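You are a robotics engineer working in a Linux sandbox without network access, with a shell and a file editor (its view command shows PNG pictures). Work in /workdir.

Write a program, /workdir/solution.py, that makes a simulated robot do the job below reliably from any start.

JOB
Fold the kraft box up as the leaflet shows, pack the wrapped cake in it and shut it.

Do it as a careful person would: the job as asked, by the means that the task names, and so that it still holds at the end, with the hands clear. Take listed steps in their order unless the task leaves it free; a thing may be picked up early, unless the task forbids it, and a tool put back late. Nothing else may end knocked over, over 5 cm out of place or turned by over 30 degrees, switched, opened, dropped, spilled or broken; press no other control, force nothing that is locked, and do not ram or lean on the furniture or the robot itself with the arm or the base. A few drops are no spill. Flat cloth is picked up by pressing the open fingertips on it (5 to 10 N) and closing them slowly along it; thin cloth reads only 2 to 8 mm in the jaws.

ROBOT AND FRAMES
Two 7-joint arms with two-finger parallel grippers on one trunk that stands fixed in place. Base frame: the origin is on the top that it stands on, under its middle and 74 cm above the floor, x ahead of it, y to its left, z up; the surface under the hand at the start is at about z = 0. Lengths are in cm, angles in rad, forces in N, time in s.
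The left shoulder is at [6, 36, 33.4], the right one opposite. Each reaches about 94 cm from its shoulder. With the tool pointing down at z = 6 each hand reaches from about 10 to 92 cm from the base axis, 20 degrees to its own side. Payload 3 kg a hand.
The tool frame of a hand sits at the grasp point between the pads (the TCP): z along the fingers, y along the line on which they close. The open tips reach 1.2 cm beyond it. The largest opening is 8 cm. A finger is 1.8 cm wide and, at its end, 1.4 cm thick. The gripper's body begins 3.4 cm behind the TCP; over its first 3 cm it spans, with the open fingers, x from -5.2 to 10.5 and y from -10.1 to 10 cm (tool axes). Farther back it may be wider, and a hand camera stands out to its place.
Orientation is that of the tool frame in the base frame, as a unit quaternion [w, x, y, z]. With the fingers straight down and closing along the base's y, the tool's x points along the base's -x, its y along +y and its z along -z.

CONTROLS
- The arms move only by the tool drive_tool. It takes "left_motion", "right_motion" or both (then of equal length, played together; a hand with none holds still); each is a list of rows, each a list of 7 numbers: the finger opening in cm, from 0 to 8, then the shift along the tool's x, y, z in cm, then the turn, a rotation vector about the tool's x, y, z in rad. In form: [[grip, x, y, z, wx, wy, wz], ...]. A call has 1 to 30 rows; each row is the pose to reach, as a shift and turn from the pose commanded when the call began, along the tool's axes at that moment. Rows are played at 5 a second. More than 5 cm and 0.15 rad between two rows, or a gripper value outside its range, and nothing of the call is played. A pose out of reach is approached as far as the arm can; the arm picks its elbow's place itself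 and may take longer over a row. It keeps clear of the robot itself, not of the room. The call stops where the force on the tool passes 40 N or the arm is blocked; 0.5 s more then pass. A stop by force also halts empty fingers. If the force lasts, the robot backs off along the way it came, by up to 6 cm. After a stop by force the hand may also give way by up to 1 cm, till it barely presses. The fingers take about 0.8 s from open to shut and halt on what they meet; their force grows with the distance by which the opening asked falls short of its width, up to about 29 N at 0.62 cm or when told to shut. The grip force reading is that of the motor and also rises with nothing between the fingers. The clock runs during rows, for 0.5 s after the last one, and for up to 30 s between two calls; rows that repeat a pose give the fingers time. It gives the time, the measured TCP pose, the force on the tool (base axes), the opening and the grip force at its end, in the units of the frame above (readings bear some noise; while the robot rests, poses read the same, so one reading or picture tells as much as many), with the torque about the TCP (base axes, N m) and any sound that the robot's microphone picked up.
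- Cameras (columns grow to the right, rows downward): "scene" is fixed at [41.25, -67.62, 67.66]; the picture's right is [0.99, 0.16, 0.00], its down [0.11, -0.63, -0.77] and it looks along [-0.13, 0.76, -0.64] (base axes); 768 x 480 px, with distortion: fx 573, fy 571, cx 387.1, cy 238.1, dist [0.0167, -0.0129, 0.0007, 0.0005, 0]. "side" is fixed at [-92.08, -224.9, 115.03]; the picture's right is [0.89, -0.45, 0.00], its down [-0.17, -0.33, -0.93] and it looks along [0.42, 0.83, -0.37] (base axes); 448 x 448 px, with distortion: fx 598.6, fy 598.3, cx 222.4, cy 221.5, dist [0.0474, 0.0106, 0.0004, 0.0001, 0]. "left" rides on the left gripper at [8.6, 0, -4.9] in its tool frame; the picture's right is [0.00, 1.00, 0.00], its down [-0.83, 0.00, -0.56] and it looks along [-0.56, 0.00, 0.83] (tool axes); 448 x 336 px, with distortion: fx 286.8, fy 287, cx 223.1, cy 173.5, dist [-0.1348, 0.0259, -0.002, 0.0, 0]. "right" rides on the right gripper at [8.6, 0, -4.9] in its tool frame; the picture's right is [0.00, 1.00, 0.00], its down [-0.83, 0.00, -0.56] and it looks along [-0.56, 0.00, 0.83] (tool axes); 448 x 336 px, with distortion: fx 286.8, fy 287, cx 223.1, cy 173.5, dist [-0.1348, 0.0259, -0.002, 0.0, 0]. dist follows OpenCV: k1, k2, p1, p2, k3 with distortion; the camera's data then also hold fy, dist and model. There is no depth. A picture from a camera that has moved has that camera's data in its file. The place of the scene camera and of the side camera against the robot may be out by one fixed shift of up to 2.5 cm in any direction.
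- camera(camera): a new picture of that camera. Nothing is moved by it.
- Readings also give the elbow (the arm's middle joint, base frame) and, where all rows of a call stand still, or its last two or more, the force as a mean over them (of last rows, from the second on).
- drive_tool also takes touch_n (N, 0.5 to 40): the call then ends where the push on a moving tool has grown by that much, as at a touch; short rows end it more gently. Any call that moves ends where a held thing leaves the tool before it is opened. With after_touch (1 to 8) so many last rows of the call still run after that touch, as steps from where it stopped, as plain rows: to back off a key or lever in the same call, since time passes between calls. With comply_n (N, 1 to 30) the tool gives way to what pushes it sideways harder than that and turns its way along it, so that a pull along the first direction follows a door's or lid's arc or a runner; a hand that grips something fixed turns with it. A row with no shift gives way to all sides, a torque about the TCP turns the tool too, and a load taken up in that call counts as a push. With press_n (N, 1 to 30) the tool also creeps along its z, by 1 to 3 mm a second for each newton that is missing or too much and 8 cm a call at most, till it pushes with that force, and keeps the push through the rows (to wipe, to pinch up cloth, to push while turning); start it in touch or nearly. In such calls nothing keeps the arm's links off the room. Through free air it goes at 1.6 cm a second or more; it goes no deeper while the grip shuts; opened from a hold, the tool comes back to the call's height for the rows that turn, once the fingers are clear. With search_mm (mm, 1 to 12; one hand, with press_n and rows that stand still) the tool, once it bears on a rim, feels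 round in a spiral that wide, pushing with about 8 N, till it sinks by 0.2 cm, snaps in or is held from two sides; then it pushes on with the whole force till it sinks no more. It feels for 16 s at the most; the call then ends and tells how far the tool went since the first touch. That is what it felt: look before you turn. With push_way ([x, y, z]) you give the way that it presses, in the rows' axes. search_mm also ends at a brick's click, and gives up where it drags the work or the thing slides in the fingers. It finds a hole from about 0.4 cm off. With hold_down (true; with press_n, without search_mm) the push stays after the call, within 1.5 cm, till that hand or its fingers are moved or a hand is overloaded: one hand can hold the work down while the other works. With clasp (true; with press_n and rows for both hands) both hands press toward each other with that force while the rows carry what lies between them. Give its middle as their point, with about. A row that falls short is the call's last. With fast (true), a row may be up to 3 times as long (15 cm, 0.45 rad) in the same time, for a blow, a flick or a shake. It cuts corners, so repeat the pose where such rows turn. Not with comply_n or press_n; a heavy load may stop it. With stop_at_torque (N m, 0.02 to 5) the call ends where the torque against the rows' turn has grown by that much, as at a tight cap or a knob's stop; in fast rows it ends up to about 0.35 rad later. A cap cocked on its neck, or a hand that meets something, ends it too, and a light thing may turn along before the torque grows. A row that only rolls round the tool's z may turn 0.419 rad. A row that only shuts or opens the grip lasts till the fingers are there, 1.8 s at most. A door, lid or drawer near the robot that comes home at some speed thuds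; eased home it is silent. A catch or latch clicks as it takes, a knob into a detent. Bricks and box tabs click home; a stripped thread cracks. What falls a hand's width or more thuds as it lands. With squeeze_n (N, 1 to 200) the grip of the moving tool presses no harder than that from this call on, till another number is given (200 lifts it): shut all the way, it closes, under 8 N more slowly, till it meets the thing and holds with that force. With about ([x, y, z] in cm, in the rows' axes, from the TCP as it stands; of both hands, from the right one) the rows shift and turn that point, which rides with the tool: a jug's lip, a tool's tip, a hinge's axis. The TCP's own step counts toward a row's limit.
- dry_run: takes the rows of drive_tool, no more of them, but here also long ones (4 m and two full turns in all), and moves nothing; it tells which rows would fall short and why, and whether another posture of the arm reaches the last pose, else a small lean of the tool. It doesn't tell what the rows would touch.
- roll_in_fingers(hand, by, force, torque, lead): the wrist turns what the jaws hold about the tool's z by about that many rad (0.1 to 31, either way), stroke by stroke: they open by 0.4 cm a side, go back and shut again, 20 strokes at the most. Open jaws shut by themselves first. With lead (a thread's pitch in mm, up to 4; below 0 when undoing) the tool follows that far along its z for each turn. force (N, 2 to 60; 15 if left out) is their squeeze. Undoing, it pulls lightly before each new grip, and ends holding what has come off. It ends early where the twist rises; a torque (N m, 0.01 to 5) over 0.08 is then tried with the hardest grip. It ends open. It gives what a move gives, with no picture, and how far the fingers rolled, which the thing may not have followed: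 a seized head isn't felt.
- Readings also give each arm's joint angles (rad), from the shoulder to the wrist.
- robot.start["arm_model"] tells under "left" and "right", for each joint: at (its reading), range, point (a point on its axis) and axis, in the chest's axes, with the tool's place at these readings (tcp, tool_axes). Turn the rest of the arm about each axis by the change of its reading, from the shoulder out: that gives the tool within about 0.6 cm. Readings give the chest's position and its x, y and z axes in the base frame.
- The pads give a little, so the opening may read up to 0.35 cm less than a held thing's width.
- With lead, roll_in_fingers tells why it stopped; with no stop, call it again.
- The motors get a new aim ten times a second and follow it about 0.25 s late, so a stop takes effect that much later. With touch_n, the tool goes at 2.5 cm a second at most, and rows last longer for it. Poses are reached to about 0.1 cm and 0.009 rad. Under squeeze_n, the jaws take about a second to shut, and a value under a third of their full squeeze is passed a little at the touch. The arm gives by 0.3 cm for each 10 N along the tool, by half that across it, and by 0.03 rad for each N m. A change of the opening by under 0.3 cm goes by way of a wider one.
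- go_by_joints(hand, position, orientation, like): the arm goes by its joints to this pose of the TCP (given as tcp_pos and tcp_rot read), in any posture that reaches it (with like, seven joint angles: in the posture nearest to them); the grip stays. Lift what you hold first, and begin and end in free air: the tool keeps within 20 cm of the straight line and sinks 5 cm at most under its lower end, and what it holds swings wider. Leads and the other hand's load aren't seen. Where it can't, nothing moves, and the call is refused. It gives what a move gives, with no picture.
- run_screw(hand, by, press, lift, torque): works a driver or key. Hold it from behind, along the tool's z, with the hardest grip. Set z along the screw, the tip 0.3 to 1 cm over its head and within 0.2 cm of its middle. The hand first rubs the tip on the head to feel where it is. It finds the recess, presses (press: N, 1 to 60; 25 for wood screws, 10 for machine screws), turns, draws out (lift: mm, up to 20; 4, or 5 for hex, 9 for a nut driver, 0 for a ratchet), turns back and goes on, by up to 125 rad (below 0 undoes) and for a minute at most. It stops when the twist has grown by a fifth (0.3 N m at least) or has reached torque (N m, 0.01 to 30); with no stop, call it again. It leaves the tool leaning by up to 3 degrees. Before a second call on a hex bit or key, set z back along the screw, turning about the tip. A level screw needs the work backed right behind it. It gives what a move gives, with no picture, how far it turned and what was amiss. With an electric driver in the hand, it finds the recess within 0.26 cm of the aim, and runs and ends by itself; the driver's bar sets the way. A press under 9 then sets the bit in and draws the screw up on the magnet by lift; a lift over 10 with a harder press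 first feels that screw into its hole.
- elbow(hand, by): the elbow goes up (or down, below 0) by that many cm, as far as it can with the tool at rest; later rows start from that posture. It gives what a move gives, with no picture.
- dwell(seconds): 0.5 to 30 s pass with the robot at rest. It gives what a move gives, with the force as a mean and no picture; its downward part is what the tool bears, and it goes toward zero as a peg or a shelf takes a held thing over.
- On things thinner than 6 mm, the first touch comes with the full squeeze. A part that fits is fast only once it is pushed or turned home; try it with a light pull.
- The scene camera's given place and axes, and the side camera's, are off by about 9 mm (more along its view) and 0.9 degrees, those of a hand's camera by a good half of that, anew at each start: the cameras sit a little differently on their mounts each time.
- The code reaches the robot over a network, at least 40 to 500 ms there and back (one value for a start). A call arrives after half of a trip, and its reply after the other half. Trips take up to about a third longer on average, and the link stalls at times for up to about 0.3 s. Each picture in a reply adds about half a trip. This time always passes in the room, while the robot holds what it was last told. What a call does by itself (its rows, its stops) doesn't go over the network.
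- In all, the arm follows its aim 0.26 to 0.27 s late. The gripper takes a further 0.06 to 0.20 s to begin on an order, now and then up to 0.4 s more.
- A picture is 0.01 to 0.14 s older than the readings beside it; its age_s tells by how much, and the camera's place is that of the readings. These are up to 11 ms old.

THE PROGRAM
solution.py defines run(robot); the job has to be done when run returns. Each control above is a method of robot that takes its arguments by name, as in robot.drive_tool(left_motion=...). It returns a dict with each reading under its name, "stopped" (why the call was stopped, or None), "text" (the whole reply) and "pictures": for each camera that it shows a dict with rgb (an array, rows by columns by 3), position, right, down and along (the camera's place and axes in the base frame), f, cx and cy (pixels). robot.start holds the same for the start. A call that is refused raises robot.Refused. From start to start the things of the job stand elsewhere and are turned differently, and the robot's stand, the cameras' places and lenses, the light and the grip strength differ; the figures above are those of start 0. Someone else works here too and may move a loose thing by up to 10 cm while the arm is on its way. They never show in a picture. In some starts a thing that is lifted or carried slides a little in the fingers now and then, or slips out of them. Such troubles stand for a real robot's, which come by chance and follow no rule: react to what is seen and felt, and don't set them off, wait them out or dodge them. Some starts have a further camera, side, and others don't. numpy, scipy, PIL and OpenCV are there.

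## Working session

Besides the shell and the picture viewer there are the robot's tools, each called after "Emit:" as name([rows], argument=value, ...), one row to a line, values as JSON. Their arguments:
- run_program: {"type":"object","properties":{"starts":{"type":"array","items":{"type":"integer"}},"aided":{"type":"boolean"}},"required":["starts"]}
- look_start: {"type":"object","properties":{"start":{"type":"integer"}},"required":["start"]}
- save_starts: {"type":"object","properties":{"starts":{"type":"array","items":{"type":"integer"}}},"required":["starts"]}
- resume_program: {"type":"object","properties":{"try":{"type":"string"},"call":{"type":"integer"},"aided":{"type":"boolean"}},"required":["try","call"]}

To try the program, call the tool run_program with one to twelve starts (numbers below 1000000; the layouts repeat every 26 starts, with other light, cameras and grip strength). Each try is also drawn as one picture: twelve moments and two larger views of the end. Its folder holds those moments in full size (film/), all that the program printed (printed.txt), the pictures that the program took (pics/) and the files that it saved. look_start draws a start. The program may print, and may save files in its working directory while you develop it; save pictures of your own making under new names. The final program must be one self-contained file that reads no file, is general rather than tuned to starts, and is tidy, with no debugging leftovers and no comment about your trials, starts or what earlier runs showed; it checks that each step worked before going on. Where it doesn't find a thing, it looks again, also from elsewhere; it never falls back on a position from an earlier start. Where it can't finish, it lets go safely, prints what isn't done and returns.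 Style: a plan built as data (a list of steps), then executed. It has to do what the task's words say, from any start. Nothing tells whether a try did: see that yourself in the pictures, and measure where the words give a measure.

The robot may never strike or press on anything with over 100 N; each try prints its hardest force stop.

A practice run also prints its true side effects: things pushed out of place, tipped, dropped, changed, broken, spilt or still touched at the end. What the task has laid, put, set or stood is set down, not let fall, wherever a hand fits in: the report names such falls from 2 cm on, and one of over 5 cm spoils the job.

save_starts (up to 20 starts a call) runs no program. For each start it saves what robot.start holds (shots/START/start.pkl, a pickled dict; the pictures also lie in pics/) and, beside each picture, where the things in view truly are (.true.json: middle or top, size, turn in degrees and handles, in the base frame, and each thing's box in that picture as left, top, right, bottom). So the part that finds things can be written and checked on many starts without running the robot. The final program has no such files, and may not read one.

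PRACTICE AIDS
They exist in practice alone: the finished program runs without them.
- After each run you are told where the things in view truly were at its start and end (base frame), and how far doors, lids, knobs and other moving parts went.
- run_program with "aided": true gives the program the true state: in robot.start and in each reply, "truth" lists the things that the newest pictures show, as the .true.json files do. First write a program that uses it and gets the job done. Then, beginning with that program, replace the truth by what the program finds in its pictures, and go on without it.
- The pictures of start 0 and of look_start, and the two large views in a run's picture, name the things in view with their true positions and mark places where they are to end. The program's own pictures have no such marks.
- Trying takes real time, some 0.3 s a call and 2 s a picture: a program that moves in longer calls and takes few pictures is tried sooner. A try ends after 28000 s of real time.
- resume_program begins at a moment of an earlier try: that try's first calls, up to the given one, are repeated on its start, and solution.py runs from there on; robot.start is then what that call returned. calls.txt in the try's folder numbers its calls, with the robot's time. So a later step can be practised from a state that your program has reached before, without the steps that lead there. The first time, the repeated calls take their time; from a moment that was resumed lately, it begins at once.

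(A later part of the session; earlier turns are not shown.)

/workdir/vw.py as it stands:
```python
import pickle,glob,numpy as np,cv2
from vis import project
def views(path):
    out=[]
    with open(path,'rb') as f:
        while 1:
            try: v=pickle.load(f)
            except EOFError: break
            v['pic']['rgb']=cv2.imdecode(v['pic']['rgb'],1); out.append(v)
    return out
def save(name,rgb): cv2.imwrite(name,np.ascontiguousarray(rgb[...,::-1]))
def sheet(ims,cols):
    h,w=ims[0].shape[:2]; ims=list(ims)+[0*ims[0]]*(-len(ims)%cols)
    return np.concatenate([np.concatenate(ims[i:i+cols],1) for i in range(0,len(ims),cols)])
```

```bash
cd /workdir; cat lg.sh sm.py; ps aux | grep python | head
```

```text
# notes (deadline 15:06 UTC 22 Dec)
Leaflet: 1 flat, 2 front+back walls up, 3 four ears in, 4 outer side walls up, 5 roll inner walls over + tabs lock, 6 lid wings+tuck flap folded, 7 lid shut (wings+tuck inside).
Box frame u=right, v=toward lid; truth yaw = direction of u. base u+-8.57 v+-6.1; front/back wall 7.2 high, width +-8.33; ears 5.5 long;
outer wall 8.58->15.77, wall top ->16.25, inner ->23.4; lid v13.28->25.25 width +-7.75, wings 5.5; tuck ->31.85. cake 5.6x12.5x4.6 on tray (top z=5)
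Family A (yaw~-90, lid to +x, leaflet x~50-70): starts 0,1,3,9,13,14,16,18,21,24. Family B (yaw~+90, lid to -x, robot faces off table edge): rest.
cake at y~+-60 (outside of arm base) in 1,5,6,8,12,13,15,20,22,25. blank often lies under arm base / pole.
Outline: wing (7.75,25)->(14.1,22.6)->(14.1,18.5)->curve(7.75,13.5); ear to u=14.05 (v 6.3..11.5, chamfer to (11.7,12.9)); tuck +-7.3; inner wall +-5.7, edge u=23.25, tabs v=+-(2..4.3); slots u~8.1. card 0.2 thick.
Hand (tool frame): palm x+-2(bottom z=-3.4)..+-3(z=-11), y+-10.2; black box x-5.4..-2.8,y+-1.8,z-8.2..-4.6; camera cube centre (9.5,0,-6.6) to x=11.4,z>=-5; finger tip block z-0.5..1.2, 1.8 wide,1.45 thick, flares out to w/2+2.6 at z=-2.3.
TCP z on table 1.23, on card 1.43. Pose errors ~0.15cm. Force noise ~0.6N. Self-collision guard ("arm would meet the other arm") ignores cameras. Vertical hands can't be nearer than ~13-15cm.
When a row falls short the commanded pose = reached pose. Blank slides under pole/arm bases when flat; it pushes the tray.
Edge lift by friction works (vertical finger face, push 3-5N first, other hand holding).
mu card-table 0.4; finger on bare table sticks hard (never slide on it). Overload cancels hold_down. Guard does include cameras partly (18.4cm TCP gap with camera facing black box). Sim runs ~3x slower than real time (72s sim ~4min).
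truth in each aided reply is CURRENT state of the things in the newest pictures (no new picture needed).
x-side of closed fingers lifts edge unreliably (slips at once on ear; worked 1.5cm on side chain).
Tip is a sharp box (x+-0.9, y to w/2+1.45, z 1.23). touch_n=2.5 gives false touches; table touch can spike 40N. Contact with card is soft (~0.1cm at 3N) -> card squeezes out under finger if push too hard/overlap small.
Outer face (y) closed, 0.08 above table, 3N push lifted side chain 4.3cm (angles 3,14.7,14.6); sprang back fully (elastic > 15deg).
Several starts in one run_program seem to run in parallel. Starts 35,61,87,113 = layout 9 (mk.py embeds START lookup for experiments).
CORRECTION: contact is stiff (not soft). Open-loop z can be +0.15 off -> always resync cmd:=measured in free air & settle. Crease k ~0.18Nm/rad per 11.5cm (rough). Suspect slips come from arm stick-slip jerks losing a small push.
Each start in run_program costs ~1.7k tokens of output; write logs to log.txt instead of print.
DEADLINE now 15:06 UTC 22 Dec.
WORKS: edge lift, closed fingers x-face vertical, TCP z 1.27-1.31 (settled on measured), over-push 0.35cm (~7N), arc about hinge -> wing carried to 68deg on its end face.
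Crease: 68.5->32.2 rest; 89.2->43.3; 29.7->10; i.e. rest ~0.536*(peak-8.4); no recovery with time. Chain (side flap) lift works w/ outer face over-push .25, lost at ~53deg total when radius too large. Wing pinch across width fails.
#!/bin/bash
# lg.sh run:start range
sed -n "$2p" runs/${1/:/_start}/log.txt | grep -v "   travel " | sed 's/np.float64//g; s/np.int64//g; s/  */ /g; s/\([0-9]\)\.\([] ]\)/\1\2/g; s/ t=[0-9]*//; s/ t0 / /; s/hand out of reach, approached as far as the arm can//' | python3 -c "
import sys,re
last={}
for l in sys.stdin:
    l=l.rstrip()
    if '|' in l and ' q3 ' in l:
        a,b=l.split('|',1); bx=b[b.index('box'):] if 'box' in b else b[b.index('q3'):]
        d=dict(re.findall(r'(\w+)=(-?\d+)',b)); ch=' '.join(k+'='+v for k,v in d.items() if abs(int(v)-int(last.get(k,0)))>2)
        for k,v in d.items():
            if abs(int(v)-int(last.get(k,0)))>2: last[k]=v
        l=a+'| '+ch+' '+(bx if '$3' else re.sub(' ?q3.*','',bx))
    print(l[:230])
"
import sys,glob,re,os
# sm.py [run] : failures per start, with the lines before
n=sys.argv[1] if sys.argv[1:] else sorted(os.listdir('runs'))[-1][:3]; ctx=int(sys.argv[2]) if sys.argv[2:] else 1
for d in sorted(glob.glob('runs/%s_*'%n)):
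    L=[re.sub(r' q3 .*| +(?= )|np.float64|np.int64','',l.rstrip()) for l in open(d+'/log.txt')]; step=''; print('##',d[9:],len(L),'lines')
    for i,l in enumerate(L):
        if l.startswith('CK'): step=l
        if l.startswith(('FAILED','GAVE','CRASH','DONE','EXCUSED')):
            print(' ',i+1,step,'>',l[:150])
            if l.startswith('CRASH'): print('     ',*L[-5:-1],sep='\n      ')
            elif l.startswith(('FAILED','GAVE UP ')) and l!='GAVE UP':
                for k in L[max(0,i-ctx):i]:
                    if not k.startswith('FAILED'): print('       ',k[:190])
        elif '!!' in l and re.search('leant|struck|knock|thud|touch(ed|es)|moved by|Someone',l): print(' ',i+1,step,l[:150])
agent     9786  0.0  0.0   4320  2668 ?        S    01:44   0:00 grep python
```

```bash
cd /workdir && python3 sm.py 066 2 | cut -c1-230; cat q20.py; ls
```

```text
## start53 472 lines
  253 CK 283 roll_side {'tuck': 57, 'front': 88, ('front ear', 1): 81, ('front ear', -1): 81, 'back': 66, 'lid': -78, ('back ear', 1): 81, ('back ear', -1): 81} > FAILED a hand was stopped on its way
         !! heard: click, click
         ?? arms 1.1 22/10 | l body 4.0 #21 at [ 21. -19. 25.] q [ 1.09 0.75 0.26 1.78 2.86 -0.59 -1.79] | r body 14.2 #10 at [ 31. -28. 24.] q [ 0.28 -0.26 -0.16 2.85 0.66 0.78 -1.75]
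  470 CK 571 shut_lid {'tuck': 56, 'front': 90, ('front ear', 1): 90, ('front ear', -1): 90, 'back': 86, 'lid': -88, ('back ear', 1): 90, ('back ear', -1): 90, ('outer', -1): 90, ('top', -1): 90, ('inner', -1): 90, ('outer', 1): 9
## start54 172 lines
  66 CK 54 lift_flap {} > FAILED the fold has not taken
         travel right 0 [[18.3, 22.6, 7.6, 8.1, 6.4], [25.6, 21.8, 21.3, 21.9, 5.4]]
         fits find 4.85/0.60 *7.51/0.90 7.50/0.90 sd 0.19 err [ 0.15 -0.09 0.02]
  98 CK 117 lift_flap {} > FAILED the fold has not taken
         travel right 0 [[17.0, 20.6, 7.5, 7.9, 6.6], [25.6, 21.8, 21.3, 21.9, 7.1]]
         fits find 4.84/0.60 *7.50/0.92 7.50/0.93 sd 0.19 err [ 0.06 -0.14 -0.34]
  135 CK 159 lift_flap {} > FAILED the fold has not taken
         travel right 0 [[18.2, 22.7, 7.4, 7.9, 6.2], [25.5, 21.8, 21.3, 21.9, 5.3]]
         fits find 4.87/0.60 7.52/0.89 *7.52/0.91 sd 0.20 err [ 0.1 -0.18 -0.09]
  170 CK 208 lift_flap {} > FAILED the fold has not taken
         travel right 0 [[18.4, 22.8, 7.2, 7.7, 6.6], [25.4, 21.8, 21.3, 21.9, 5.5]]
         fits find 4.89/0.60 7.55/0.89 *7.56/0.91 sd 0.20 err [ 0.12 -0.12 -0.01]
  171 CK 208 lift_flap {} > GAVE UP
## start57 405 lines
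  346 CK 426 lower_cake {'front': 86, 'tuck': 56, ('front ear', 1): 90, ('front ear', -1): 90, 'back': 85, 'lid': -85, ('back ear', 1): 90, ('back ear', -1): 90, ('outer', -1): 90, ('top', -1): 90, ('inner', -1): 90, ('outer', 1):
         travel left 2 [[8.5, 4.2, 45.6, 2.4, 56.1], [8.5, 22.6, 2.8, 9.0, 22.1]]
         !! stopped (left hand): the held thing left the tool; the commanded pose is now the measured one
  375 CK 458 lower_cake {'front': 84, 'tuck': 57, ('front ear', 1): 90, ('front ear', -1): 90, 'back': 85, 'lid': -86, ('back ear', 1): 90, ('back ear', -1): 90, ('outer', -1): 90, ('top', -1): 90, ('inner', -1): 90, ('outer', 1):
         tray 0.74 [16.3 58.4 65.6]
         cake 0.83 [-0.49 -0.13 0.57]
  389 CK 478 lower_cake {'front': 84, 'tuck': 54, ('front ear', 1): 90, ('front ear', -1): 90, 'back': 86, 'lid': -86, ('back ear', 1): 90, ('back ear', -1): 90, ('outer', -1): 90, ('top', -1): 90, ('inner', -1): 90, ('outer', 1):
         tray 0.73 [15.4 58.4 59.8]
         cake 0.71 [-0.43 -0.19 0.34]
  403 CK 486 lower_cake {'front': 84, 'tuck': 53, ('front ear', 1): 90, ('front ear', -1): 90, 'back': 86, 'lid': -87, ('back ear', 1): 90, ('back ear', -1): 90, ('outer', -1): 90, ('top', -1): 90, ('inner', -1): 90, ('outer', 1):
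         tray 0.74 [15.6 58.3 62.1]
         cake 0.69 [-0.48 -0.19 0.36]
  404 CK 486 lower_cake {'front': 84, 'tuck': 53, ('front ear', 1): 90, ('front ear', -1): 90, 'back': 86, 'lid': -87, ('back ear', 1): 90, ('back ear', -1): 90, ('outer', -1): 90, ('top', -1): 90, ('inner', -1): 90, ('outer', 1):
## start61 333 lines
  90 CK 82 lift_flap {'tuck': 61} > FAILED the fold has not taken
         travel left 0 [[7.0, 17.4, 7.0, 7.6, 9.8], [25.1, 6.8, 37.4, 39.1, 16.0]]
         fits find 4.60/0.89 4.63/0.94 *4.64/0.95 sd 0.19 err [-0.1 -0.03 0.38]
  286 CK 331 roll_side {'tuck': 57, 'front': 88, ('front ear', 1): 81, ('front ear', -1): 81, 'back': 64, 'lid': -78, ('back ear', -1): 81, ('back ear', 1): 81} > FAILED a hand was stopped on its way
         !! right hand out of reach, approached as far as the arm can: row 1 (row 1: joint 5, 6 at its end (1 is at the shoulder); short by 0.1 cm and 0.087 rad)
         ?? arms 2.3 2/22 | l body 21.9 #21 at [42. 30. 38.] q [-1.37 -0.12 1.52 2.55 0.76 0.94 -1.9 ] | r body 9.2 #21 at [28. 17. 26.] q [ 0.94 0.76 0.3 1.73 2.85 -0.57 -1.8 ]
  321 CK 369 roll_side {'tuck': 61, 'front': 83, ('front ear', 1): 81, ('front ear', -1): 81, 'back': 72, 'lid': -85, ('back ear', -1): 81, ('back ear', 1): 81, ('outer', 1): 48, ('top', 1): 22, ('inner', 1): 5} > FAILED a hand wa
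         !! stopped in row 2 (right hand): the force on the tool passed its limit at 42 N (the readings are from after the stop); the commanded pose is now the measured one
         ?? arms 11.7 10/11 | l body 24.6 #21 at [45. 33. 38.] q [-0.2 0.07 0.28 2.46 0.57 0.91 1.33] | r body 6.6 #22 at [18. 12. 27.] q [ 1.49 0.49 -0.33 2.23 0.45 0.4 0.74]
  331 CK 402 roll_side {'tuck': 59, 'front': 83, ('front ear', 1): 81, ('front ear', -1): 81, 'back': 68, 'lid': -80, ('back ear', -1): 81, ('back ear', 1): 81, ('outer', 1): 58, ('top', 1): 25, ('inner', 1): 40} > FAILED a hand w
         !! stopped in row 2 (left hand): the force on the tool passed its limit at 43 N (the readings are from after the stop); the commanded pose is now the measured one
         ?? arms 28.2 19/30 | l body 6.8 #11 at [13. 8. 16.] q [ 0.56 -0.01 0.58 2.81 -0.41 0.83 -3.15] | r body 16.9 #28 at [-12. -28. 60.] q [-0.43 -0.89 -0. 2.75 -0. 1.28 -0.43]
  332 CK 402 roll_side {'tuck': 59, 'front': 83, ('front ear', 1): 81, ('front ear', -1): 81, 'back': 68, 'lid': -80, ('back ear', -1): 81, ('back ear', 1): 81, ('outer', 1): 58, ('top', 1): 25, ('inner', 1): 40} > GAVE UP
## start64 290 lines
  258 CK 308 roll_side {'front': 88, 'tuck': 55, ('front ear', 1): 81, ('front ear', -1): 81, 'back': 67, 'lid': -79, ('back ear', -1): 81, ('back ear', 1): 81} > FAILED a hand was stopped on its way
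         !! right hand out of reach, approached as far as the arm can: row 1 (row 1: joint 5, 6 at its end (1 is at the shoulder); short by 0.2 cm and 0.087 rad)
         ?? arms 1.7 2/22 | l body 18.3 #2 at [35. 28. 24.] q [-0.34 -0.14 0.48 2.7 0.73 0.88 -1.86] | r body 6.2 #21 at [24. 18. 26.] q [ 1. 0.76 0.3 1.74 2.85 -0.57 -1.78]
  262 CK 308 roll_side {'front': 88, 'tuck': 55, ('front ear', 1): 81, ('front ear', -1): 81, 'back': 67, 'lid': -79, ('back ear', -1): 81, ('back ear', 1): 81}  !! heard: thud
  270 CK 308 roll_side {'front': 88, 'tuck': 55, ('front ear', 1): 81, ('front ear', -1): 81, 'back': 67, 'lid': -79, ('back ear', -1): 81, ('back ear', 1): 81} > FAILED the box was not seen clearly
         travel right 0 [[6.7, 13.5, 27.6, 35.3, 12.5], [11.4, 16.8, 32.2, 40.2, 3.4]]
         fits find -6.38/0.03 -6.49/0.04 -5.66/0.03 -5.28/0.03 -4.89/0.03 -2.06/0.02 -1.92/0.02 -1.21/0.02 -1.12/0.02 *-0.98/0.02 sd 2.81 err [ -4.61 -41.41 57.48]
  279 CK 308 roll_side {'front': 88, 'tuck': 55, ('front ear', 1): 81, ('front ear', -1): 81, 'back': 67, 'lid': -79, ('back ear', -1): 81, ('back ear', 1): 81} > FAILED the box was not seen clearly
         travel right 0 [[6.7, 13.3, 27.6, 35.3, 12.7], [11.4, 16.8, 32.2, 40.2, 3.4]]
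         fits find -6.36/0.04 -6.47/0.04 -5.64/0.04 -5.26/0.04 -4.87/0.04 -2.07/0.02 -1.94/0.02 -1.23/0.02 -1.14/0.02 *-1.00/0.03 sd 3.13 err [ -4.59 -41.1 59.2 ]
  288 CK 308 roll_side {'front': 88, 'tuck': 55, ('front ear', 1): 81, ('front ear', -1): 81, 'back': 67, 'lid': -79, ('back ear', -1): 81, ('back ear', 1): 81} > FAILED the box was not seen clearly
         travel right 0 [[6.7, 13.5, 27.6, 35.3, 12.5], [11.4, 16.8, 32.2, 40.2, 3.2]]
         fits find -6.35/0.04 -6.45/0.04 -5.63/0.04 -5.25/0.04 -4.86/0.04 -2.05/0.02 -1.92/0.02 -1.18/0.02 -1.12/0.02 *-0.98/0.03 sd 2.79 err [ -4.49 -41.24 58.54]
  289 CK 308 roll_side {'front': 88, 'tuck': 55, ('front ear', 1): 81, ('front ear', -1): 81, 'back': 67, 'lid': -79, ('back ear', -1): 81, ('back ear', 1): 81} > GAVE UP
## start72 320 lines
  71 CK 56 lift_flap {} > FAILED the fold has not taken
         travel right 0 [[17.2, 24.3, 7.5, 8.0, 5.5], [20.7, 21.1, 21.3, 21.9, 11.2]]
         fits find 4.37/0.60 *6.75/0.92 6.74/0.92 sd 0.19 err [ 0.07 -0.12 -0.2 ]
  87 CK 121 lift_flap {} > FAILED the robot refuses the way for an arm
         travel left 1 [[7.1, 18.5, 8.7, 9.2, 43.7], [2.5, 15.0, 6.8, 7.3, 33.9]]
         refused go_by_joints it found no way there; nothing moved
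  306 CK 368 roll_side {'front': 90, 'tuck': 56, ('front ear', 1): 81, ('front ear', -1): 81, 'back': 65, 'lid': -78, ('back ear', 1): 81, ('back ear', -1): 81} > FAILED a hand was stopped on its way
         !! left hand out of reach, approached as far as the arm can: row 1 (row 1: joint 5, 6 at its end (1 is at the shoulder); short by 0.1 cm and 0.07 rad)
         ?? arms 1.3 22/10 | l body 12.3 #21 at [ 30. -16. 26.] q [ 0.87 0.76 0.32 1.75 2.82 -0.58 -1.76] | r body 25.3 #21 at [ 45. -28. 38.] q [-0. 0.09 0.22 2.44 0.6 0.88 -1.77]
  310 CK 368 roll_side {'front': 90, 'tuck': 56, ('front ear', 1): 81, ('front ear', -1): 81, 'back': 65, 'lid': -78, ('back ear', 1): 81, ('back ear', -1): 81}  !! heard: thud
  318 CK 368 roll_side {'front': 90, 'tuck': 56, ('front ear', 1): 81, ('front ear', -1): 81, 'back': 65, 'lid': -78, ('back ear', 1): 81, ('back ear', -1): 81} > FAILED the box was not seen clearly
         travel left 0 [[7.8, 14.5, 27.5, 35.2, 12.4], [27.5, 16.3, 30.8, 37.9, 13.4]]
         fits find -6.89/0.10 -6.94/0.10 -5.98/0.10 -5.67/0.09 -5.26/0.10 -4.17/0.02 -4.45/0.02 -3.24/0.02 -3.05/0.04 *-2.97/0.03 sd 1.07 err [ -5.72 -11.49 13.58]
  319 CK 368 roll_side {'front': 90, 'tuck': 56, ('front ear', 1): 81, ('front ear', -1): 81, 'back': 65, 'lid': -78, ('back ear', 1): 81, ('back ear', -1): 81} > GAVE UP
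from vb import *
def own(hand,q):
    p,R,S=forward(hand,np.array(q)[None]); S=S[0]; s=SIDE[hand]
    r=np.hypot(S[:,0]-6,S[:,1]-36*s); col=np.maximum(r-7.5,S[:,2]-33)-RADII; sh=np.hypot(r,S[:,2]-33.4)-RADII
    b=body_gap(S,s)-RADII
    print('tcp',p[0].round(1),'z',R[0][:,2].round(2),'\n col',col[:26].round(1),'\n sh',sh[:26].round(1),'\n body',b[:26].round(1))
    print(S[:26].round(0).tolist())
own('left',[ 0.48,-0.2,0.82,2.98,-1.9,0.42,-0.38])
C=pickle.load(open('runs/066_start72/ck.pkl','rb'))
d=pickle.loads(C[121])[0]; place=d['place']; print(place*D)
j=lift_flap({},'front',-1,1,(-30,40,-1,3.5)); w=j['moves'][0][1]['hold'][0]
q,sp,S=posture('left',*posed(place,*w[:2])); print(q,sp); own('left',q)
chain.py
chain_all.txt
ck_174.pkl
diag.py
e1.py
e2.py
e3.py
e4.py
e5.py
e6.py
ed.py
f1.txt
f2.txt
feas.py
feas1.py
feas2.py
geo.py
kin.py
last.sh
lay.pkl
lay.py
lg.sh
lib0.py
lib1.py
log.txt
mk.py
mk2.py
motions.pkl
pics
pl.py
q1.py
q10.py
q11.py
q12.py
q2.py
q20.py
q3.py
q4.py
q5.py
q6.py
q7.py
q8.py
q9.py
runs
shots
show.sh
sm.py
solution.py
src
src_old10
src_old11
src_old12
src_old8
src_old9
start0
summ.py
t1.py
t2.py
t3.py
t_a.py
t_b.py
t_c.py
t_d.py
t_e.py
t_s.py
v1.py
v2.py
v3.py
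v4.py
v5.py
v6.py
v7.py
v8.py
vb.py
vis.py
vw.py
```

```bash
cd /workdir && cp -r src src_old13 && cat vb.py | head -40 && python3 q20.py 2>&1 | cut -c1-600; ./lg.sh 066:72 60,100 1; sed -n 306,312p runs/066_start72/log.txt | cut -c1-330
```

```text
import sys,time,glob,warnings
from vw import *
warnings.simplefilter('ignore')
exec(''.join(open(f).read() for f in sorted(glob.glob('src/[a-x]_*.py'))).replace('def run(robot)','def _run(robot)'))
np.set_printoptions(suppress=True,precision=2,linewidth=170)
def mkview(v,cams):
    L=v['last']; arms={h:forward(h,np.array(L[h+'_joint angles'])[None])[2][0] for h in SIDE}
    fs=[finger_spheres(vec(*L[h+'_tcp_pos']),Rotation.from_quat(np.roll(L[h+'_tcp_rot'],-1)).as_matrix(),L[h+'_gripper_width']) for h in SIDE]
    w=View(cams[v['hand']],v['pic'],np.concatenate([blockers(arms,v['hand']),*fs])); w.v=v; return w
def undist(w):
    p=w.v['pic']; lens=np.array([[w.f,0,p['cx']],[0,p['fy'],p['cy']],[0,0,1]]); ideal=np.array([[w.f,0,MIDDLE[0]],[0,w.f,MIDDLE[1]],[0,0,1]])
    im=cv2.remap(p['rgb'],*cv2.initUndistortRectifyMap(lens,vec(*p['dist']),None,ideal,CANVAS,cv2.CV_32FC1),cv2.INTER_LINEAR)
    m=np.isnan(w.warmth); im[m]=im[m]*[.6,.6,1]; return im
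def draw(w,polys,col=(0,0,255),im=None,k=1):
    im=cv2.resize(undist(w),None,fx=k,fy=k,interpolation=cv2.INTER_CUBIC) if im is None else im
    for c in polys: cv2.polylines(im,[np.int32(np.clip((w.pixels(around(c,1))+.5)*k-.5,-1e4,1e4)*8)],True,col,1,cv2.LINE_AA,3)
    return im
def tplace(v):
    DEBUG.fresh=v['fresh']; return true_place(v['T'])
def pl(t): return vec(t['centre'][0],t['centre'][1],rad(t['yaw']))
D=vec(1,1,180/np.pi)
tcp [17.9  8.4 10.4] z [ 0.59 -0.24 -0.77] 
 col [20.9 19.  11.7 10.3 14.1 12.9 16.8 15.7 19.8 18.8 22.8 22.  15.6 19.8 21.4 22.9 12.4 11.2  9.9  8.8 10.3 10.1  2.4  1.5  3.1 12.9] 
 sh [36.2 33.3 25.7 23.3 27.6 25.4 29.9 27.8 32.3 30.4 35.  33.2 30.1 30.3 31.4 32.4 22.8 20.4 18.2 16.6 18.2 17.7 10.3  9.2 10.2 18.8] 
 body [12.7 10.8  9.9  8.5 12.  11.1  8.8  7.9  5.8  4.7  3.3  3.3  8.  11.5 13.  14.4  5.6  8.   7.7  7.2 10.2 12.2  9.6 15.9 22.  18.8]
[[18.0, 8.0, 10.0], [16.0, 9.0, 12.0], [17.0, 17.0, 15.0], [15.0, 17.0, 17.0], [16.0, 13.0, 15.0], [14.0, 14.0, 17.0], [14.0, 10.0, 15.0], [13.0, 11.0, 17.0], [13.0, 6.0, 15.0], [11.0, 7.0, 17.0], [11.0, 3.0, 15.0], [10.0, 4.0, 17.0], [11.0, 11.0, 13.0], [17.0, 9.0, 20.0], [19.0, 8.0, 21.0], [21.0, 7.0, 22.0], [10.0, 12.0, 21.0], [7.0, 13.0, 24.0], [5.0, 14.0, 27.0], [3.0, 14.0, 30.0], [9.0, 14.0, 29.0], [13.0, 14.0, 32.0], [13.0, 22.0, 30.0], [12.0, 23.0, 36.0], [11.0, 24.0, 41.0], [8.0, 19.0, 52.0]]
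[23.89  8.42 98.05]
[ 2.65  0.07 -1.36  2.87 -1.95  0.51 -0.34] 1.5294550034656096
tcp [19.1  5.3  8.7] z [ 0.6  -0.24 -0.77] 
 col [24.3 22.3 15.  13.6 17.5 16.2 20.2 19.1 23.1 22.1 26.2 25.3 19.  23.1 24.7 26.1 15.7 14.4 13.  11.8 13.6 13.7  6.   5.4  4.6 11.6] 
 sh [39.9 37.  29.3 27.  31.3 29.1 33.6 31.5 36.1 34.2 38.8 37.  33.9 34.  35.1 36.1 26.5 24.1 21.7 19.9 21.9 21.4 14.2 12.9 13.3 20.9] 
 body [12.7 10.6 13.2 11.8 11.1 10.1  8.3  7.1  5.9  4.5  4.1  2.5  7.  11.4 13.2 14.8  3.8  6.3  5.8  5.1  9.5 11.9  8.  14.5 20.7 18.5]
[[19.0, 5.0, 9.0], [18.0, 6.0, 11.0], [18.0, 14.0, 13.0], [17.0, 14.0, 16.0], [17.0, 10.0, 13.0], [15.0, 11.0, 16.0], [15.0, 7.0, 13.0], [14.0, 7.0, 16.0], [14.0, 3.0, 13.0], [12.0, 4.0, 16.0], [13.0, -0.0, 13.0], [11.0, 1.0, 16.0], [13.0, 8.0, 11.0], [18.0, 6.0, 18.0], [20.0, 5.0, 19.0], [22.0, 4.0, 20.0], [11.0, 9.0, 19.0], [8.0, 10.0, 23.0], [6.0, 11.0, 26.0], [4.0, 11.0, 28.0], [10.0, 10.0, 27.0], [14.0, 11.0, 30.0], [15.0, 18.0, 28.0], [14.0, 19.0, 34.0], [13.0, 20.0, 40.0], [11.0, 16.0, 51.0]]
102 enter r [ -3 -14.8 8.2] F [ 0 -0 0] g=0.03 |  box [ 0.1 -0.2 -0.1] q3 0.71 0.04 gap 5.0 real 4.8 dev 9.7 0.6
108 settle r [ -3 -14.6 1.3] F [ 0 -1 1] g=0.03 |  box [ 0.1 -0.2 -0.1] q3 0.71 0.04 gap 2.3 real 2.5 dev 9.7 0.9
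109 go r [ -2.9 -13.8 1.4] F [-1 -1 1] g=0.03 |  box [ 0.1 -0.2 -0.1] q3 0.71 0.05 gap 2.2 real 2.5 dev 9.7 1.0
110 go r [ -3 -12 5.8] F [ 0 -0 -1] g=0.03 |  box [ 0.1 -0.2 -0.1] q3 0.71 0.04 gap 2.5 real 3.2 dev 9.7 0.7
111 go r [ -3 -15.8 6.1] F [ 0 -0 -0] g=0.03 |  box [ 0.1 -0.2 -0.1] q3 0.71 0.14 gap 7.8 real 5.9 dev 9.7 1.1
112 go r [-3.1 -6.5 4.7] F [ 0 -0 -0] g=0.03 |  box [ 0.1 -0.2 -0.1] q3 0.71 0.26 gap 3.9 real 4.0 dev 9.7 2.0
113 wait r [-3.1 -6.5 4.7] F [ 1 -0 0] g=0.03 |  box [ 0.1 -0.2 -0.1] q3 0.71 0.26 gap 4.0 real 4.0 dev 9.7 2.0
114 go r [ -3 -14.7 9.2] F [ 0 -1 -0] g=0.03 |  box [ 0.1 -0.2 -0.1] q3 0.71 0.17 gap 6.9 real 4.9 dev 9.7 1.3
115 go l [0.5 5.2 8.9] F [ 0 -0 -0] g=4.01 |  box [ 0.1 -0.2 -0.2] q3 0.81 0.17 gap 6.5 real 6.5 dev 0.1 1.3
 fits find 4.37/0.60 *6.75/0.92 6.74/0.92 sd 0.19 err [ 0.07 -0.12 -0.2 ]
FAILED the fold has not taken
 !! left : row 5 (row 5: the arm would meet the robot's body; short by 2.2 cm and 0.0 rad)
 ?? arms 13.3 15/0 | l body 3.3 #11 at [10 4 17] q [ 0.48 -0.2 0.82 2.98 -1.9 0.42 -0.38] | r body 20.8 #22 at [34 8 47] q [ 0.69 0.23 0.18 2.01 0.25 1.15 -2.4 ]
 fits find *4.13/0.86 4.00/0.83 sd 0.25 err [ 0.11 -0.11 -0.2 ]
CK 121 lift_flap {}
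== right ('front', -1, 1, (-30, 40, -1, 3.5)) spare 1.1 []
 room here 1.1
 refused go_by_joints it found no way there; nothing moved
 refused go_by_joints it found no way there; nothing moved
 refused go_by_joints it found no way there; nothing moved
FAILED the robot refuses the way for an arm
 fits find *5.43/0.96 5.33/0.91 sd 0.16 err [ 0.1 -0.13 -0.27]
CK 132 lift_flap {}
== left ('front', 0.5, 1, (30, 40, -1, -3.5)) spare 2.3 [(('right', (-12, 0, 90)), array([24., -6., 98]))]
 fits glance *11.13/0.71 sd 0.34 err [-0.02 -0.12 -0.47]
 ?? arms 31.3 30/19 | l body 16.8 #28 at [-12 28 60] q [-0.43 -0.89 0 2.75 0 1.29 -0.44] | r body 5.7 #22 at [15 -5 23] q [ 1.26 0.35 -0.21 2.63 -0.23 0.38 1.14]
 fits find *4.91/0.96 sd 0.16 err [ 0.07 0.04 -0.17]
 room here 1.5
FAILED a hand was stopped on its way
   !! left hand out of reach, approached as far as the arm can: row 5 (row 5: joint 5, 6 at its end (1 is at the shoulder); short by 2.4 cm and 0.017 rad)
   ?? arms 2.3 22/10 | l body 12.1 #21 at [ 30. -15.  28.] q [ 0.85  0.71  0.33  1.79  2.82 -0.57 -1.76] | r body 25.3 #21 at [ 45. -28.  38.] q [-0.    0.09  0.22  2.44  0.6   0.88 -1.78]
   travel left 1 [[12.2, 27.1, -0.8, 4.6, 9.0], [27.1, 18.3, 19.7, 25.4, 16.2]]
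   !! heard: thud
    fits find -5.26/0.01 -5.01/0.01 -4.19/0.01 -4.14/0.01 -3.98/0.01 -2.85/0.03 *-2.76/0.06 -2.76/0.06 -2.87/0.05 -2.95/0.02 sd 2.04 err [ -5.   -10.6  -18.12] 
   travel right 0 [[31.3, 13.4, 3.8, 11.2, 16.2], [31.4, 9.6, 25.2, 33.4, 21.7]]
```

```bash
cd /workdir && cat chain.py; cat chain_all.txt | cut -c1-200 | head -80; cat ed.py
```

```text
from diag import *
def nearest(r,jobs):
    out=[]
    for job,w in product(jobs,SIDE):
        g=(OTHER[w],job['grasp']) if job['grasp'] else None
        live=np.flatnonzero(np.isfinite(r.cost[r.layer(g)]))
        if len(live):
            sp=r.room.fold_room(r.places[live],r.room.card_room(r.places[live],card_points(*job['states'])),job,w,r.state,-4); i=sp.argmax(); out.append((sp[i],r.places[live[i]],job,w))
    out.sort(key=lambda x:-x[0])
    return ''.join('\n      %.1f %s %s %s %s'%(sp,(p*[1,1,57.3]).round(),w,j['choice'],why(r.room,p,j,w,r.state)) for sp,p,j,w in out[:2])+' least %.1f card %.1f'%(r.least,r.card_room(r.places[r.start][None])[0])
N=int(sys.argv[1])
for s in map(int,sys.argv[2:]):
    room,place=room_of(s); state={}; held=None; print('==',s,place[:2],np.degrees(place[2]).round()); T=time.process_time(); takes=0
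    for _,b,*ch in PLAN[:N]:
      while variants(b,state,*ch):
        r=Routes(room,place,state,held); jobs=variants(b,state,*ch); name=b.__name__
        try: job,w,legs,spare=choose(r,jobs); place=legs[-1][1][-1] if legs else place
        except Failed: print(name,'NONE',np.isfinite(r.cost[0]).sum(),nearest(r,jobs)); job=jobs[0]; state={**state,**job['after']}; held=None; continue
        takes+=sum(g!=held for g,p in legs)
        print('%-10s %-5s %s spare %.1f'%(name,w,np.r_[place[:2],np.degrees(wrap(place[2]))].round(),spare),job['choice'],[(g[0][0]+str(g[1][0])[0],len(p)) for g,p in legs],why(room,place,job,w,state) if spare<1.3 else '',flush=True)
        state={**state,**job['after']}; held=(OTHER[w],job['grasp']) if job['grasp'] else None
        if b is lower_cake: room=room.without_cake()
    print('takes',takes,'cpu %.0f'%(time.process_time()-T))
== 0 [13.4 13. ] -93.0
lift_flap  right [  1.  13. -93.] spare 2.0 ('tuck', 4, 1, 50, -1, 25) [('r0', 10)] 
lift_flap  right [ 25.  23. -33.] spare 1.8 ('front', 0, 1, -50, 1, 25) [('lt', 23)] 
raise_walls right [ 23.  17. -33.] spare 2.3 ((1, 25, -1), -3.5, -1) [('lt', 6)] 
turn_ear   right [ 25.  13. -33.] spare 2.2 ((1, 25, -1), 'front', -1, -1) [('lt', 4)] 
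turn_ear   right [ 23.  13. -63.] spare 2.1 ((1, 25, -1), 'front', 1, 1) [('lt', 7)] 
turn_ear   right [ 25.   5. -23.] spare 2.2 ((1, 25, -1), 'back', -1, 1) [('lt', 11)] 
turn_ear   right [ 25.   5. -53.] spare 3.3 ((-1, 25, 1), 'back', 1, 1) [('lt', 7), ('lt', 1)] 
roll_side  right [ 29.   7. -53.] spare 2.1 ((-1, 25, 1), 1, 1) [('lt', 4)] 
roll_side  right [ 33.   1. -23.] spare 2.1 ((0, 0, -1), -1, 1) [('lt', 3), ('lt', 8)] 
lower_cake left  [ 31.   1. -23.] spare 3.4 (1,) [('lt', 3)] 
fold_wing  right [ 31.  -3. -13.] spare 1.6 ((1, 25, -1), -1, -1) [('rf', 5), ('lt', 1)] 
fold_wing  right [31. -3. 47.] spare 1.6 ((-1, 25, -1), 1, -1) [('lt', 1), ('rf', 13), ('lt', 1)] 
shut_lid   left  [ 31.  -3. -13.] spare 3.8 (-1,) [('lt', 1), ('rf', 13)] 
takes 10 cpu 46
== 1 [ 18.3 -20.4] -99.0
lift_flap  right [  2. -16. -99.] spare 1.9 ('tuck', -4, 1, 0, 1, 10) [('l0', 12)] 
lift_flap  left  [  24.  -22. -169.] spare 1.6 ('front', -4, 1, 50, 1, 25) [('rt', 22)] 
raise_walls left  [  22.  -14. -149.] spare 2.4 ((-1, 25, -1), -3.5, 1) [('rt', 8)] 
turn_ear   left  [  22.  -14. -119.] spare 2.7 ((-1, 25, -1), 'front', -1, 1) [('rt', 7)] 
turn_ear   left  [  22.   -6. -119.] spare 2.1 ((-1, 25, -1), 'back', 1, -1) [('rt', 7)] 
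turn_ear   left  [  24.  -10. -129.] spare 1.2 ((-1, 25, -1), 'front', 1, -1) [('rt', 5)] {'work body19': 1.2, 'work body22': 1.5, 'work body11': 1.6, 'card/things': 1.8}
turn_ear   left  [  22.  -10. -129.] spare 2.2 ((1, 25, 1), 'back', -1, 1) [('rt', 3), ('rt', 1)] 
roll_side  left  [ 20. -20. -99.] spare 1.9 ((1, 25, 1), -1, -1) [('rt', 10)] 
roll_side  right [ 22.  -6. -39.] spare 2.8 ((0, 0, -1), 1, 1) [('rt', 3), ('lt', 17)] 
lower_cake left  [ 22.  -6. -39.] spare 5.4 (1,) [('lt', 1)] 
fold_wing  right [ 18.  -8. -39.] spare 1.6 ((-1, 25, 1), 1, -1) [('lf', 4), ('lt', 1)] 
fold_wing  right [ 30.  -6. -19.] spare 1.3 ((1, 25, -1), -1, -1) [('lt', 1), ('lf', 10), ('lt', 1)] 
shut_lid   left  [ 30.  -6. -19.] spare 3.3 (-1,) [('lt', 1)] 
takes 9 cpu 52
== 2 [ 11.3 -17.8] 115.0
lift_flap  right [ 19. -14. 115.] spare 1.6 ('front', 0, 1, -50, 1, 10) [('l0', 7)] 
lift_flap  right [  17.  -22. -155.] spare 0.8 ('tuck', -4, 1, 0, 1, 25) [('lf', 19)] {'hold body3': 0.8, 'work q4': 1.2, 'table': 1.8}
raise_walls left  [  21.  -14. -145.] spare 2.1 ((-1, 25, -1), -3.5, 1) [('rt', 8)] 
turn_ear   left  [  21.  -14. -125.] spare 2.5 ((-1, 25, -1), 'front', -1, 1) [('rt', 5)] 
turn_ear   left  [  21.   -4. -125.] spare 2.2 ((-1, 25, -1), 'back', 1, -1) [('rt', 8)] 
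turn_ear   left  [  23.   -8. -115.] spare 1.3 ((-1, 25, -1), 'front', 1, -1) [('rt', 5)] 
turn_ear   left  [  21.   -8. -115.] spare 2.7 ((1, 25, 1), 'back', -1, 1) [('rt', 3), ('rt', 1)] 
roll_side  left  [ 23. -20. -95.] spare 2.2 ((1, 25, 1), -1, -1) [('rt', 10)] 
roll_side  right [ 21.  -4. -45.] spare 2.6 ((0, 0, -1), 1, 1) [('rt', 3), ('lt', 15)] 
lower_cake left  [ 21.  -4. -45.] spare 2.6 (1,) [('lt', 1)] 
fold_wing  right [ 19.  -6. -45.] spare 1.6 ((-1, 25, 1), 1, -1) [('lf', 3), ('lt', 1)] 
fold_wing  left  [  21.  -24. -135.] spare 1.6 ((1, 25, 1), -1, -1) [('lt', 1), ('lf', 22), ('rt', 1)] 
shut_lid   right [  21.   -6. -135.] spare 2.6 (1,) [('rt', 1), ('rf', 14)] 
takes 10 cpu 31
== 3 [13.9  5.8] -97.0
lift_flap  right [  4.   8. -97.] spare 2.3 ('tuck', 4, 1, 50, -1, 25) [('r0', 8)] 
lift_flap  right [ 26.  22. -37.] spare 1.6 ('front', 0, 1, -50, 1, 25) [('lt', 23)] 
raise_walls right [ 24.  16. -27.] spare 2.4 ((1, 25, -1), -3.5, 1) [('lt', 6)] 
turn_ear   right [ 24.  10. -17.] spare 2.2 ((1, 25, -1), 'front', 1, -1) [('lt', 6)] 
turn_ear   right [ 26.   6. -27.] spare 2.1 ((1, 25, -1), 'back', -1, 1) [('lt', 5)] 
turn_ear   right [ 26.  12. -37.] spare 2.1 ((1, 25, -1), 'front', -1, -1) [('lt', 6)] 
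turn_ear   right [ 24.  10. -47.] spare 2.3 ((-1, 25, 1), 'back', 1, 1) [('lt', 4), ('lt', 1)] 
roll_side  right [ 26.  10. -47.] spare 2.4 ((0, 0, -1), 1, 1) [('lt', 3), ('lt', 1)] 
roll_side  right [ 32.   4. -17.] spare 1.6 ((0, 0, -1), -1, 1) [('lt', 9)] 
lower_cake left  [ 32.   4. -17.] spare 2.4 (1,) [('lt', 1)] 
fold_wing  right [32. -0. -7.] spare 1.6 ((1, 25, -1), -1, -1) [('rf', 5), ('lt', 1)] 
fold_wing  right [32. -2. 53.] spare 1.6 ((-1, 25, -1), 1, -1) [('lt', 1), ('rf', 13), ('lt', 1)] 
shut_lid   left  [ 32.  -2. -17.] spare 5.2 (-1,) [('lt', 1), ('rf', 15)] 
takes 10 cpu 44
== 4 [ 13.6 -17.1] 62.0
lift_flap  right [ 20. -15.  62.] spare 2.6 ('front', 4, 1, 50, -1, 25) [('l0', 6)] 
lift_flap  left  [ 22. -19.  -8.] spare 1.3 ('tuck', 4, 1, 0, 1, 10) [('rf', 20)] {'card/body': 1.3, 'work q4': 1.6, 'arms': 1.7, 'work q6': 2.2}
raise_walls left  [  22.  -13. -148.] spare 2.2 ((-1, 25, -1), -3.5, 1) [('rt', 28)] 
turn_ear   left  [  22.  -13. -118.] spare 2.7 ((-1, 25, -1), 'front', -1, 1) [('rt', 7)] 
turn_ear   left  [  22.   -7. -108.] spare 2.4 ((-1, 25, -1), 'back', 1, -1) [('rt', 6)] 
turn_ear   left  [  24.   -5. -108.] spare 1.3 ((-1, 25, -1), 'front', 1, -1) [('rt', 3)] 
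turn_ear   left  [  22.   -5. -108.] spare 3.7 ((1, 25, 1), 'back', -1, 1) [('rt', 3), ('rt', 1)] 
roll_side  left  [ 22. -21. -98.] spare 1.8 ((1, 25, 1), -1, -1) [('rt', 12)] 
roll_side  right [ 22.  -5. -48.] spare 2.1 ((0, 0, -1), 1, 1) [('rt', 3), ('lt', 15)] 
lower_cake left  [ 22.  -5. -48.] spare 2.4 (1,) [('lt', 1)] 
fold_wing  right [ 22.  -5. -38.] spare 1.6 ((-1, 25, 1), 1, -1) [('lf', 3), ('lt', 1)] 
fold_wing  left  [  24.   13. -108.] spare 1.6 ((1, 25, 1), -1, -1) [('lt', 1), ('lf', 23), ('rt', 1)] 
shut_lid   right [  22.    5. -138.] spare 2.3 (1,) [('rt', 1), ('rf', 11)] 
takes 10 cpu 33
== 5 [13.3 17. ] 72.0
lift_flap  right [19.  3. 72.] spare 2.1 ('front', 4, 1, 50, -1, 25) [('r0', 12)] 
lift_flap  left  [ 11. -11. -38.] spare 2.2 ('tuck', 4, 1, 50, 1, 25) [('lf', 25)] 
raise_walls right [ 21.  15. -38.] spare 2.4 ((1, 25, -1), 3.5, 1) [('lt', 27)] 
turn_ear   right [ 21.  15. -58.] spare 2.7 ((1, 25, -1), 'front', 1, 1) [('lt', 5)] 
def sub(f,a,b):
    s=open(f).read(); assert s.count(a)==1,(f,a,s.count(a)); open(f,'w').write(s.replace(a,b))
def between(f,a,b,new):
    s=open(f).read(); i=s.index(a); j=s.index(b,i+1) if b else len(s); open(f,'w').write(s[:i]+new+s[j:])
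```

```bash
cd /workdir && sed -n 28,62p runs/066_start72/log.txt | cut -c1-250 | sed 's/  */ /g'; sed -n 88,100p runs/066_start72/calls.txt | cut -c1-330; echo ...; sed -n 116,130p runs/066_start72/calls.txt | cut -c1-330
```

```text
== left ('front', 0, 1, (30, 40, -1, -3.5)) spare 2.0 [(('right', (-19.5, 0, 90)), array([ 25., 3., 101.]))]
 travel left 0 [[16.9, 6.7, 34.9, 34.7, 40.9], [14.1, 12.2, 31.7, 26.9, 38.1]]
 tray 0.79 [ 11.7 62.1 -59.3]
 cake 0.86 [ 0.28 -0.06 -0.15]
 travel left 0 [[14.1, 12.7, 31.7, 27.0, 38.2], [16.8, 6.7, 34.9, 34.7, 40.8]]
 travel right 0 [[16.8, 6.7, 53.4, 34.6, 40.9], [5.4, 19.0, 5.7, 6.0, 20.7]]
 fits glance *7.84/0.77 sd 0.23 err [-0.07 0.02 -0.18] 
 ?? arms 25.7 30/19 | l body 16.8 #28 at [-12. 28. 60.] q [-0.43 -0.89 -0. 2.75 0. 1.28 -0.43] | r body 5.6 #15 at [13. 0. 8.] q [ 1.3 0.4 -0.13 2.52 -0.22 0.46 1.19]
 travel right 0 [[8.8, 20.8, 6.3, 6.5, 41.3], [15.3, 12.1, 38.3, 38.9, 18.2]]
 fits find 1.34/0.06 *5.04/0.93 sd 0.18 err [ 0.12 -0.05 0.15] 
 room here -0.9
== left ('front', 0, 1, (30, 40, -1, -3.5)) spare 2.0 [(('right', (-19.5, 0, 90)), array([ 24., 2., 100.]))]
 travel right 0 [[15.3, 11.9, 38.2, 38.8, 18.2], [8.6, 19.0, 5.7, 6.0, 28.0]]
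 fits glance *7.85/0.77 sd 0.23 err [ 0. -0.03 -0.18] 
 ?? arms 32.3 30/24 | l body 16.8 #28 at [-12. 28. 60.] q [-0.43 -0.89 -0. 2.75 0. 1.28 -0.43] | r body 5.5 #22 at [14. -7. 23.] q [ 1.38 0.34 -0.32 2.7 -0.18 0.33 1.07]
 travel left 0 [[16.8, 6.7, 38.6, 34.7, 40.7], [28.1, 14.5, 29.1, 29.2, 16.3]]
 fits find 3.16/0.10 *5.62/0.94 sd 0.20 err [ 0.04 -0.16 0.01] 
 room here 0.6
== right ('front', -0.5, 1, (-30, 40, -1, 3.5)) spare 1.3 []
 room here 1.3
 travel left 0 [[28.0, 14.6, 28.8, 29.1, 16.3], [16.8, 6.7, 36.2, 34.7, 40.7]]
 travel right 0 [[9.2, 21.3, 6.6, 6.6, 40.7], [16.8, 6.7, 46.2, 34.7, 40.9]]
 travel left 0 [[16.8, 6.7, 36.2, 34.7, 40.8], [2.8, 15.2, 6.9, 7.3, 36.1]]
 fits glance *15.57/0.36 sd 0.41 err [-0.03 -0.14 -0.42] 
 travel left 1 [[2.8, 15.1, 6.8, 7.4, 36.0], [4.2, 8.4, 37.5, 38.1, 11.8]]
 fits find *5.45/0.95 sd 0.15 err [ 0.1 -0.12 -0.04] 
 travel left 1 [[4.1, 8.1, 37.5, 38.1, 11.9], [2.7, 15.2, 6.9, 7.3, 36.1]]
 96 enter l [0.6 5.2 8.7] F [-1. -0. -1.] g=4.02 | box [ 0.1 -0.1 -0.3] t0 t=212 q3 0.79 -0.00 gap 37.1 real 37.2 dev 0.0 0.1
 ?? arms 37.8 25/30 | l body 2.8 #11 at [11. 4. 9.] q [ 0.49 0.38 0.71 2.87 -2.21 0.89 -0.2 ] | r body 16.7 #28 at [-12. -28. 60.] q [-0.43 -0.89 -0. 2.75 0. 1.28 -0.43]
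 99 press l [0.5 5.2 1.7] F [ 2. -2. 19.] g=4.02 | box [ 0.1 -0.1 -0.3] t0 t=216 q3 0.71 -0.00 gap 32.9 real 37.8 dev 9.7 0.1
 travel right 0 [[16.7, 6.7, 46.2, 34.6, 36.8], [16.2, 26.9, 6.5, 6.9, 3.4]]
 fits glance *6.33/0.77 sd 0.30 err [ 0.09 -0.15 -0.11] 
102 enter r [ -3. -14.8 8.2] F [ 0. -0. 0.] g=0.03 | box [ 0.1 -0.2 -0.1] t0 t=220 q3 0.71 0.04 gap 5.0 real 4.8 dev 9.7 0.6
108 settle r [ -3. -14.6 1.3] F [ 0. -1. 1.] g=0.03 | box [ 0.1 -0.2 -0.1] t0 t=228 q3 0.71 0.04 gap 2.3 real 2.5 dev 9.7 0.9
109 go r [ -2.9 -13.8 1.4] F [-1. -1. 1.] g=0.03 | box [ 0.1 -0.2 -0.1] t0 t=229 q3 0.71 0.05 gap 2.2 real 2.5 dev 9.7 1.0
88 198.8 s camera
89 201.7 s go_by_joints
90 203.5 s go_by_joints
91 204.9 s drive_tool
92 205.1 s camera
93 207.3 s go_by_joints
94 209.2 s go_by_joints
95 210.8 s go_by_joints
96 212.2 s drive_tool
97 213.4 s drive_tool
98 215.2 s drive_tool
99 216.1 s drive_tool
100 218.4 s go_by_joints
...
116 245.6 s go_by_joints
117 247.0 s drive_tool
118 247.1 s camera
119 249.7 s drive_tool
120 251.1 s go_by_joints
121 251.3 s camera
122 264.5 s go_by_joints
123 266.9 s go_by_joints
124 269.5 s go_by_joints
125 271.7 s go_by_joints
126 275.1 s go_by_joints
127 276.5 s go_by_joints
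128 278.1 s go_by_joints
129 280.3 s drive_tool
130 282.4 s go_by_joints
```

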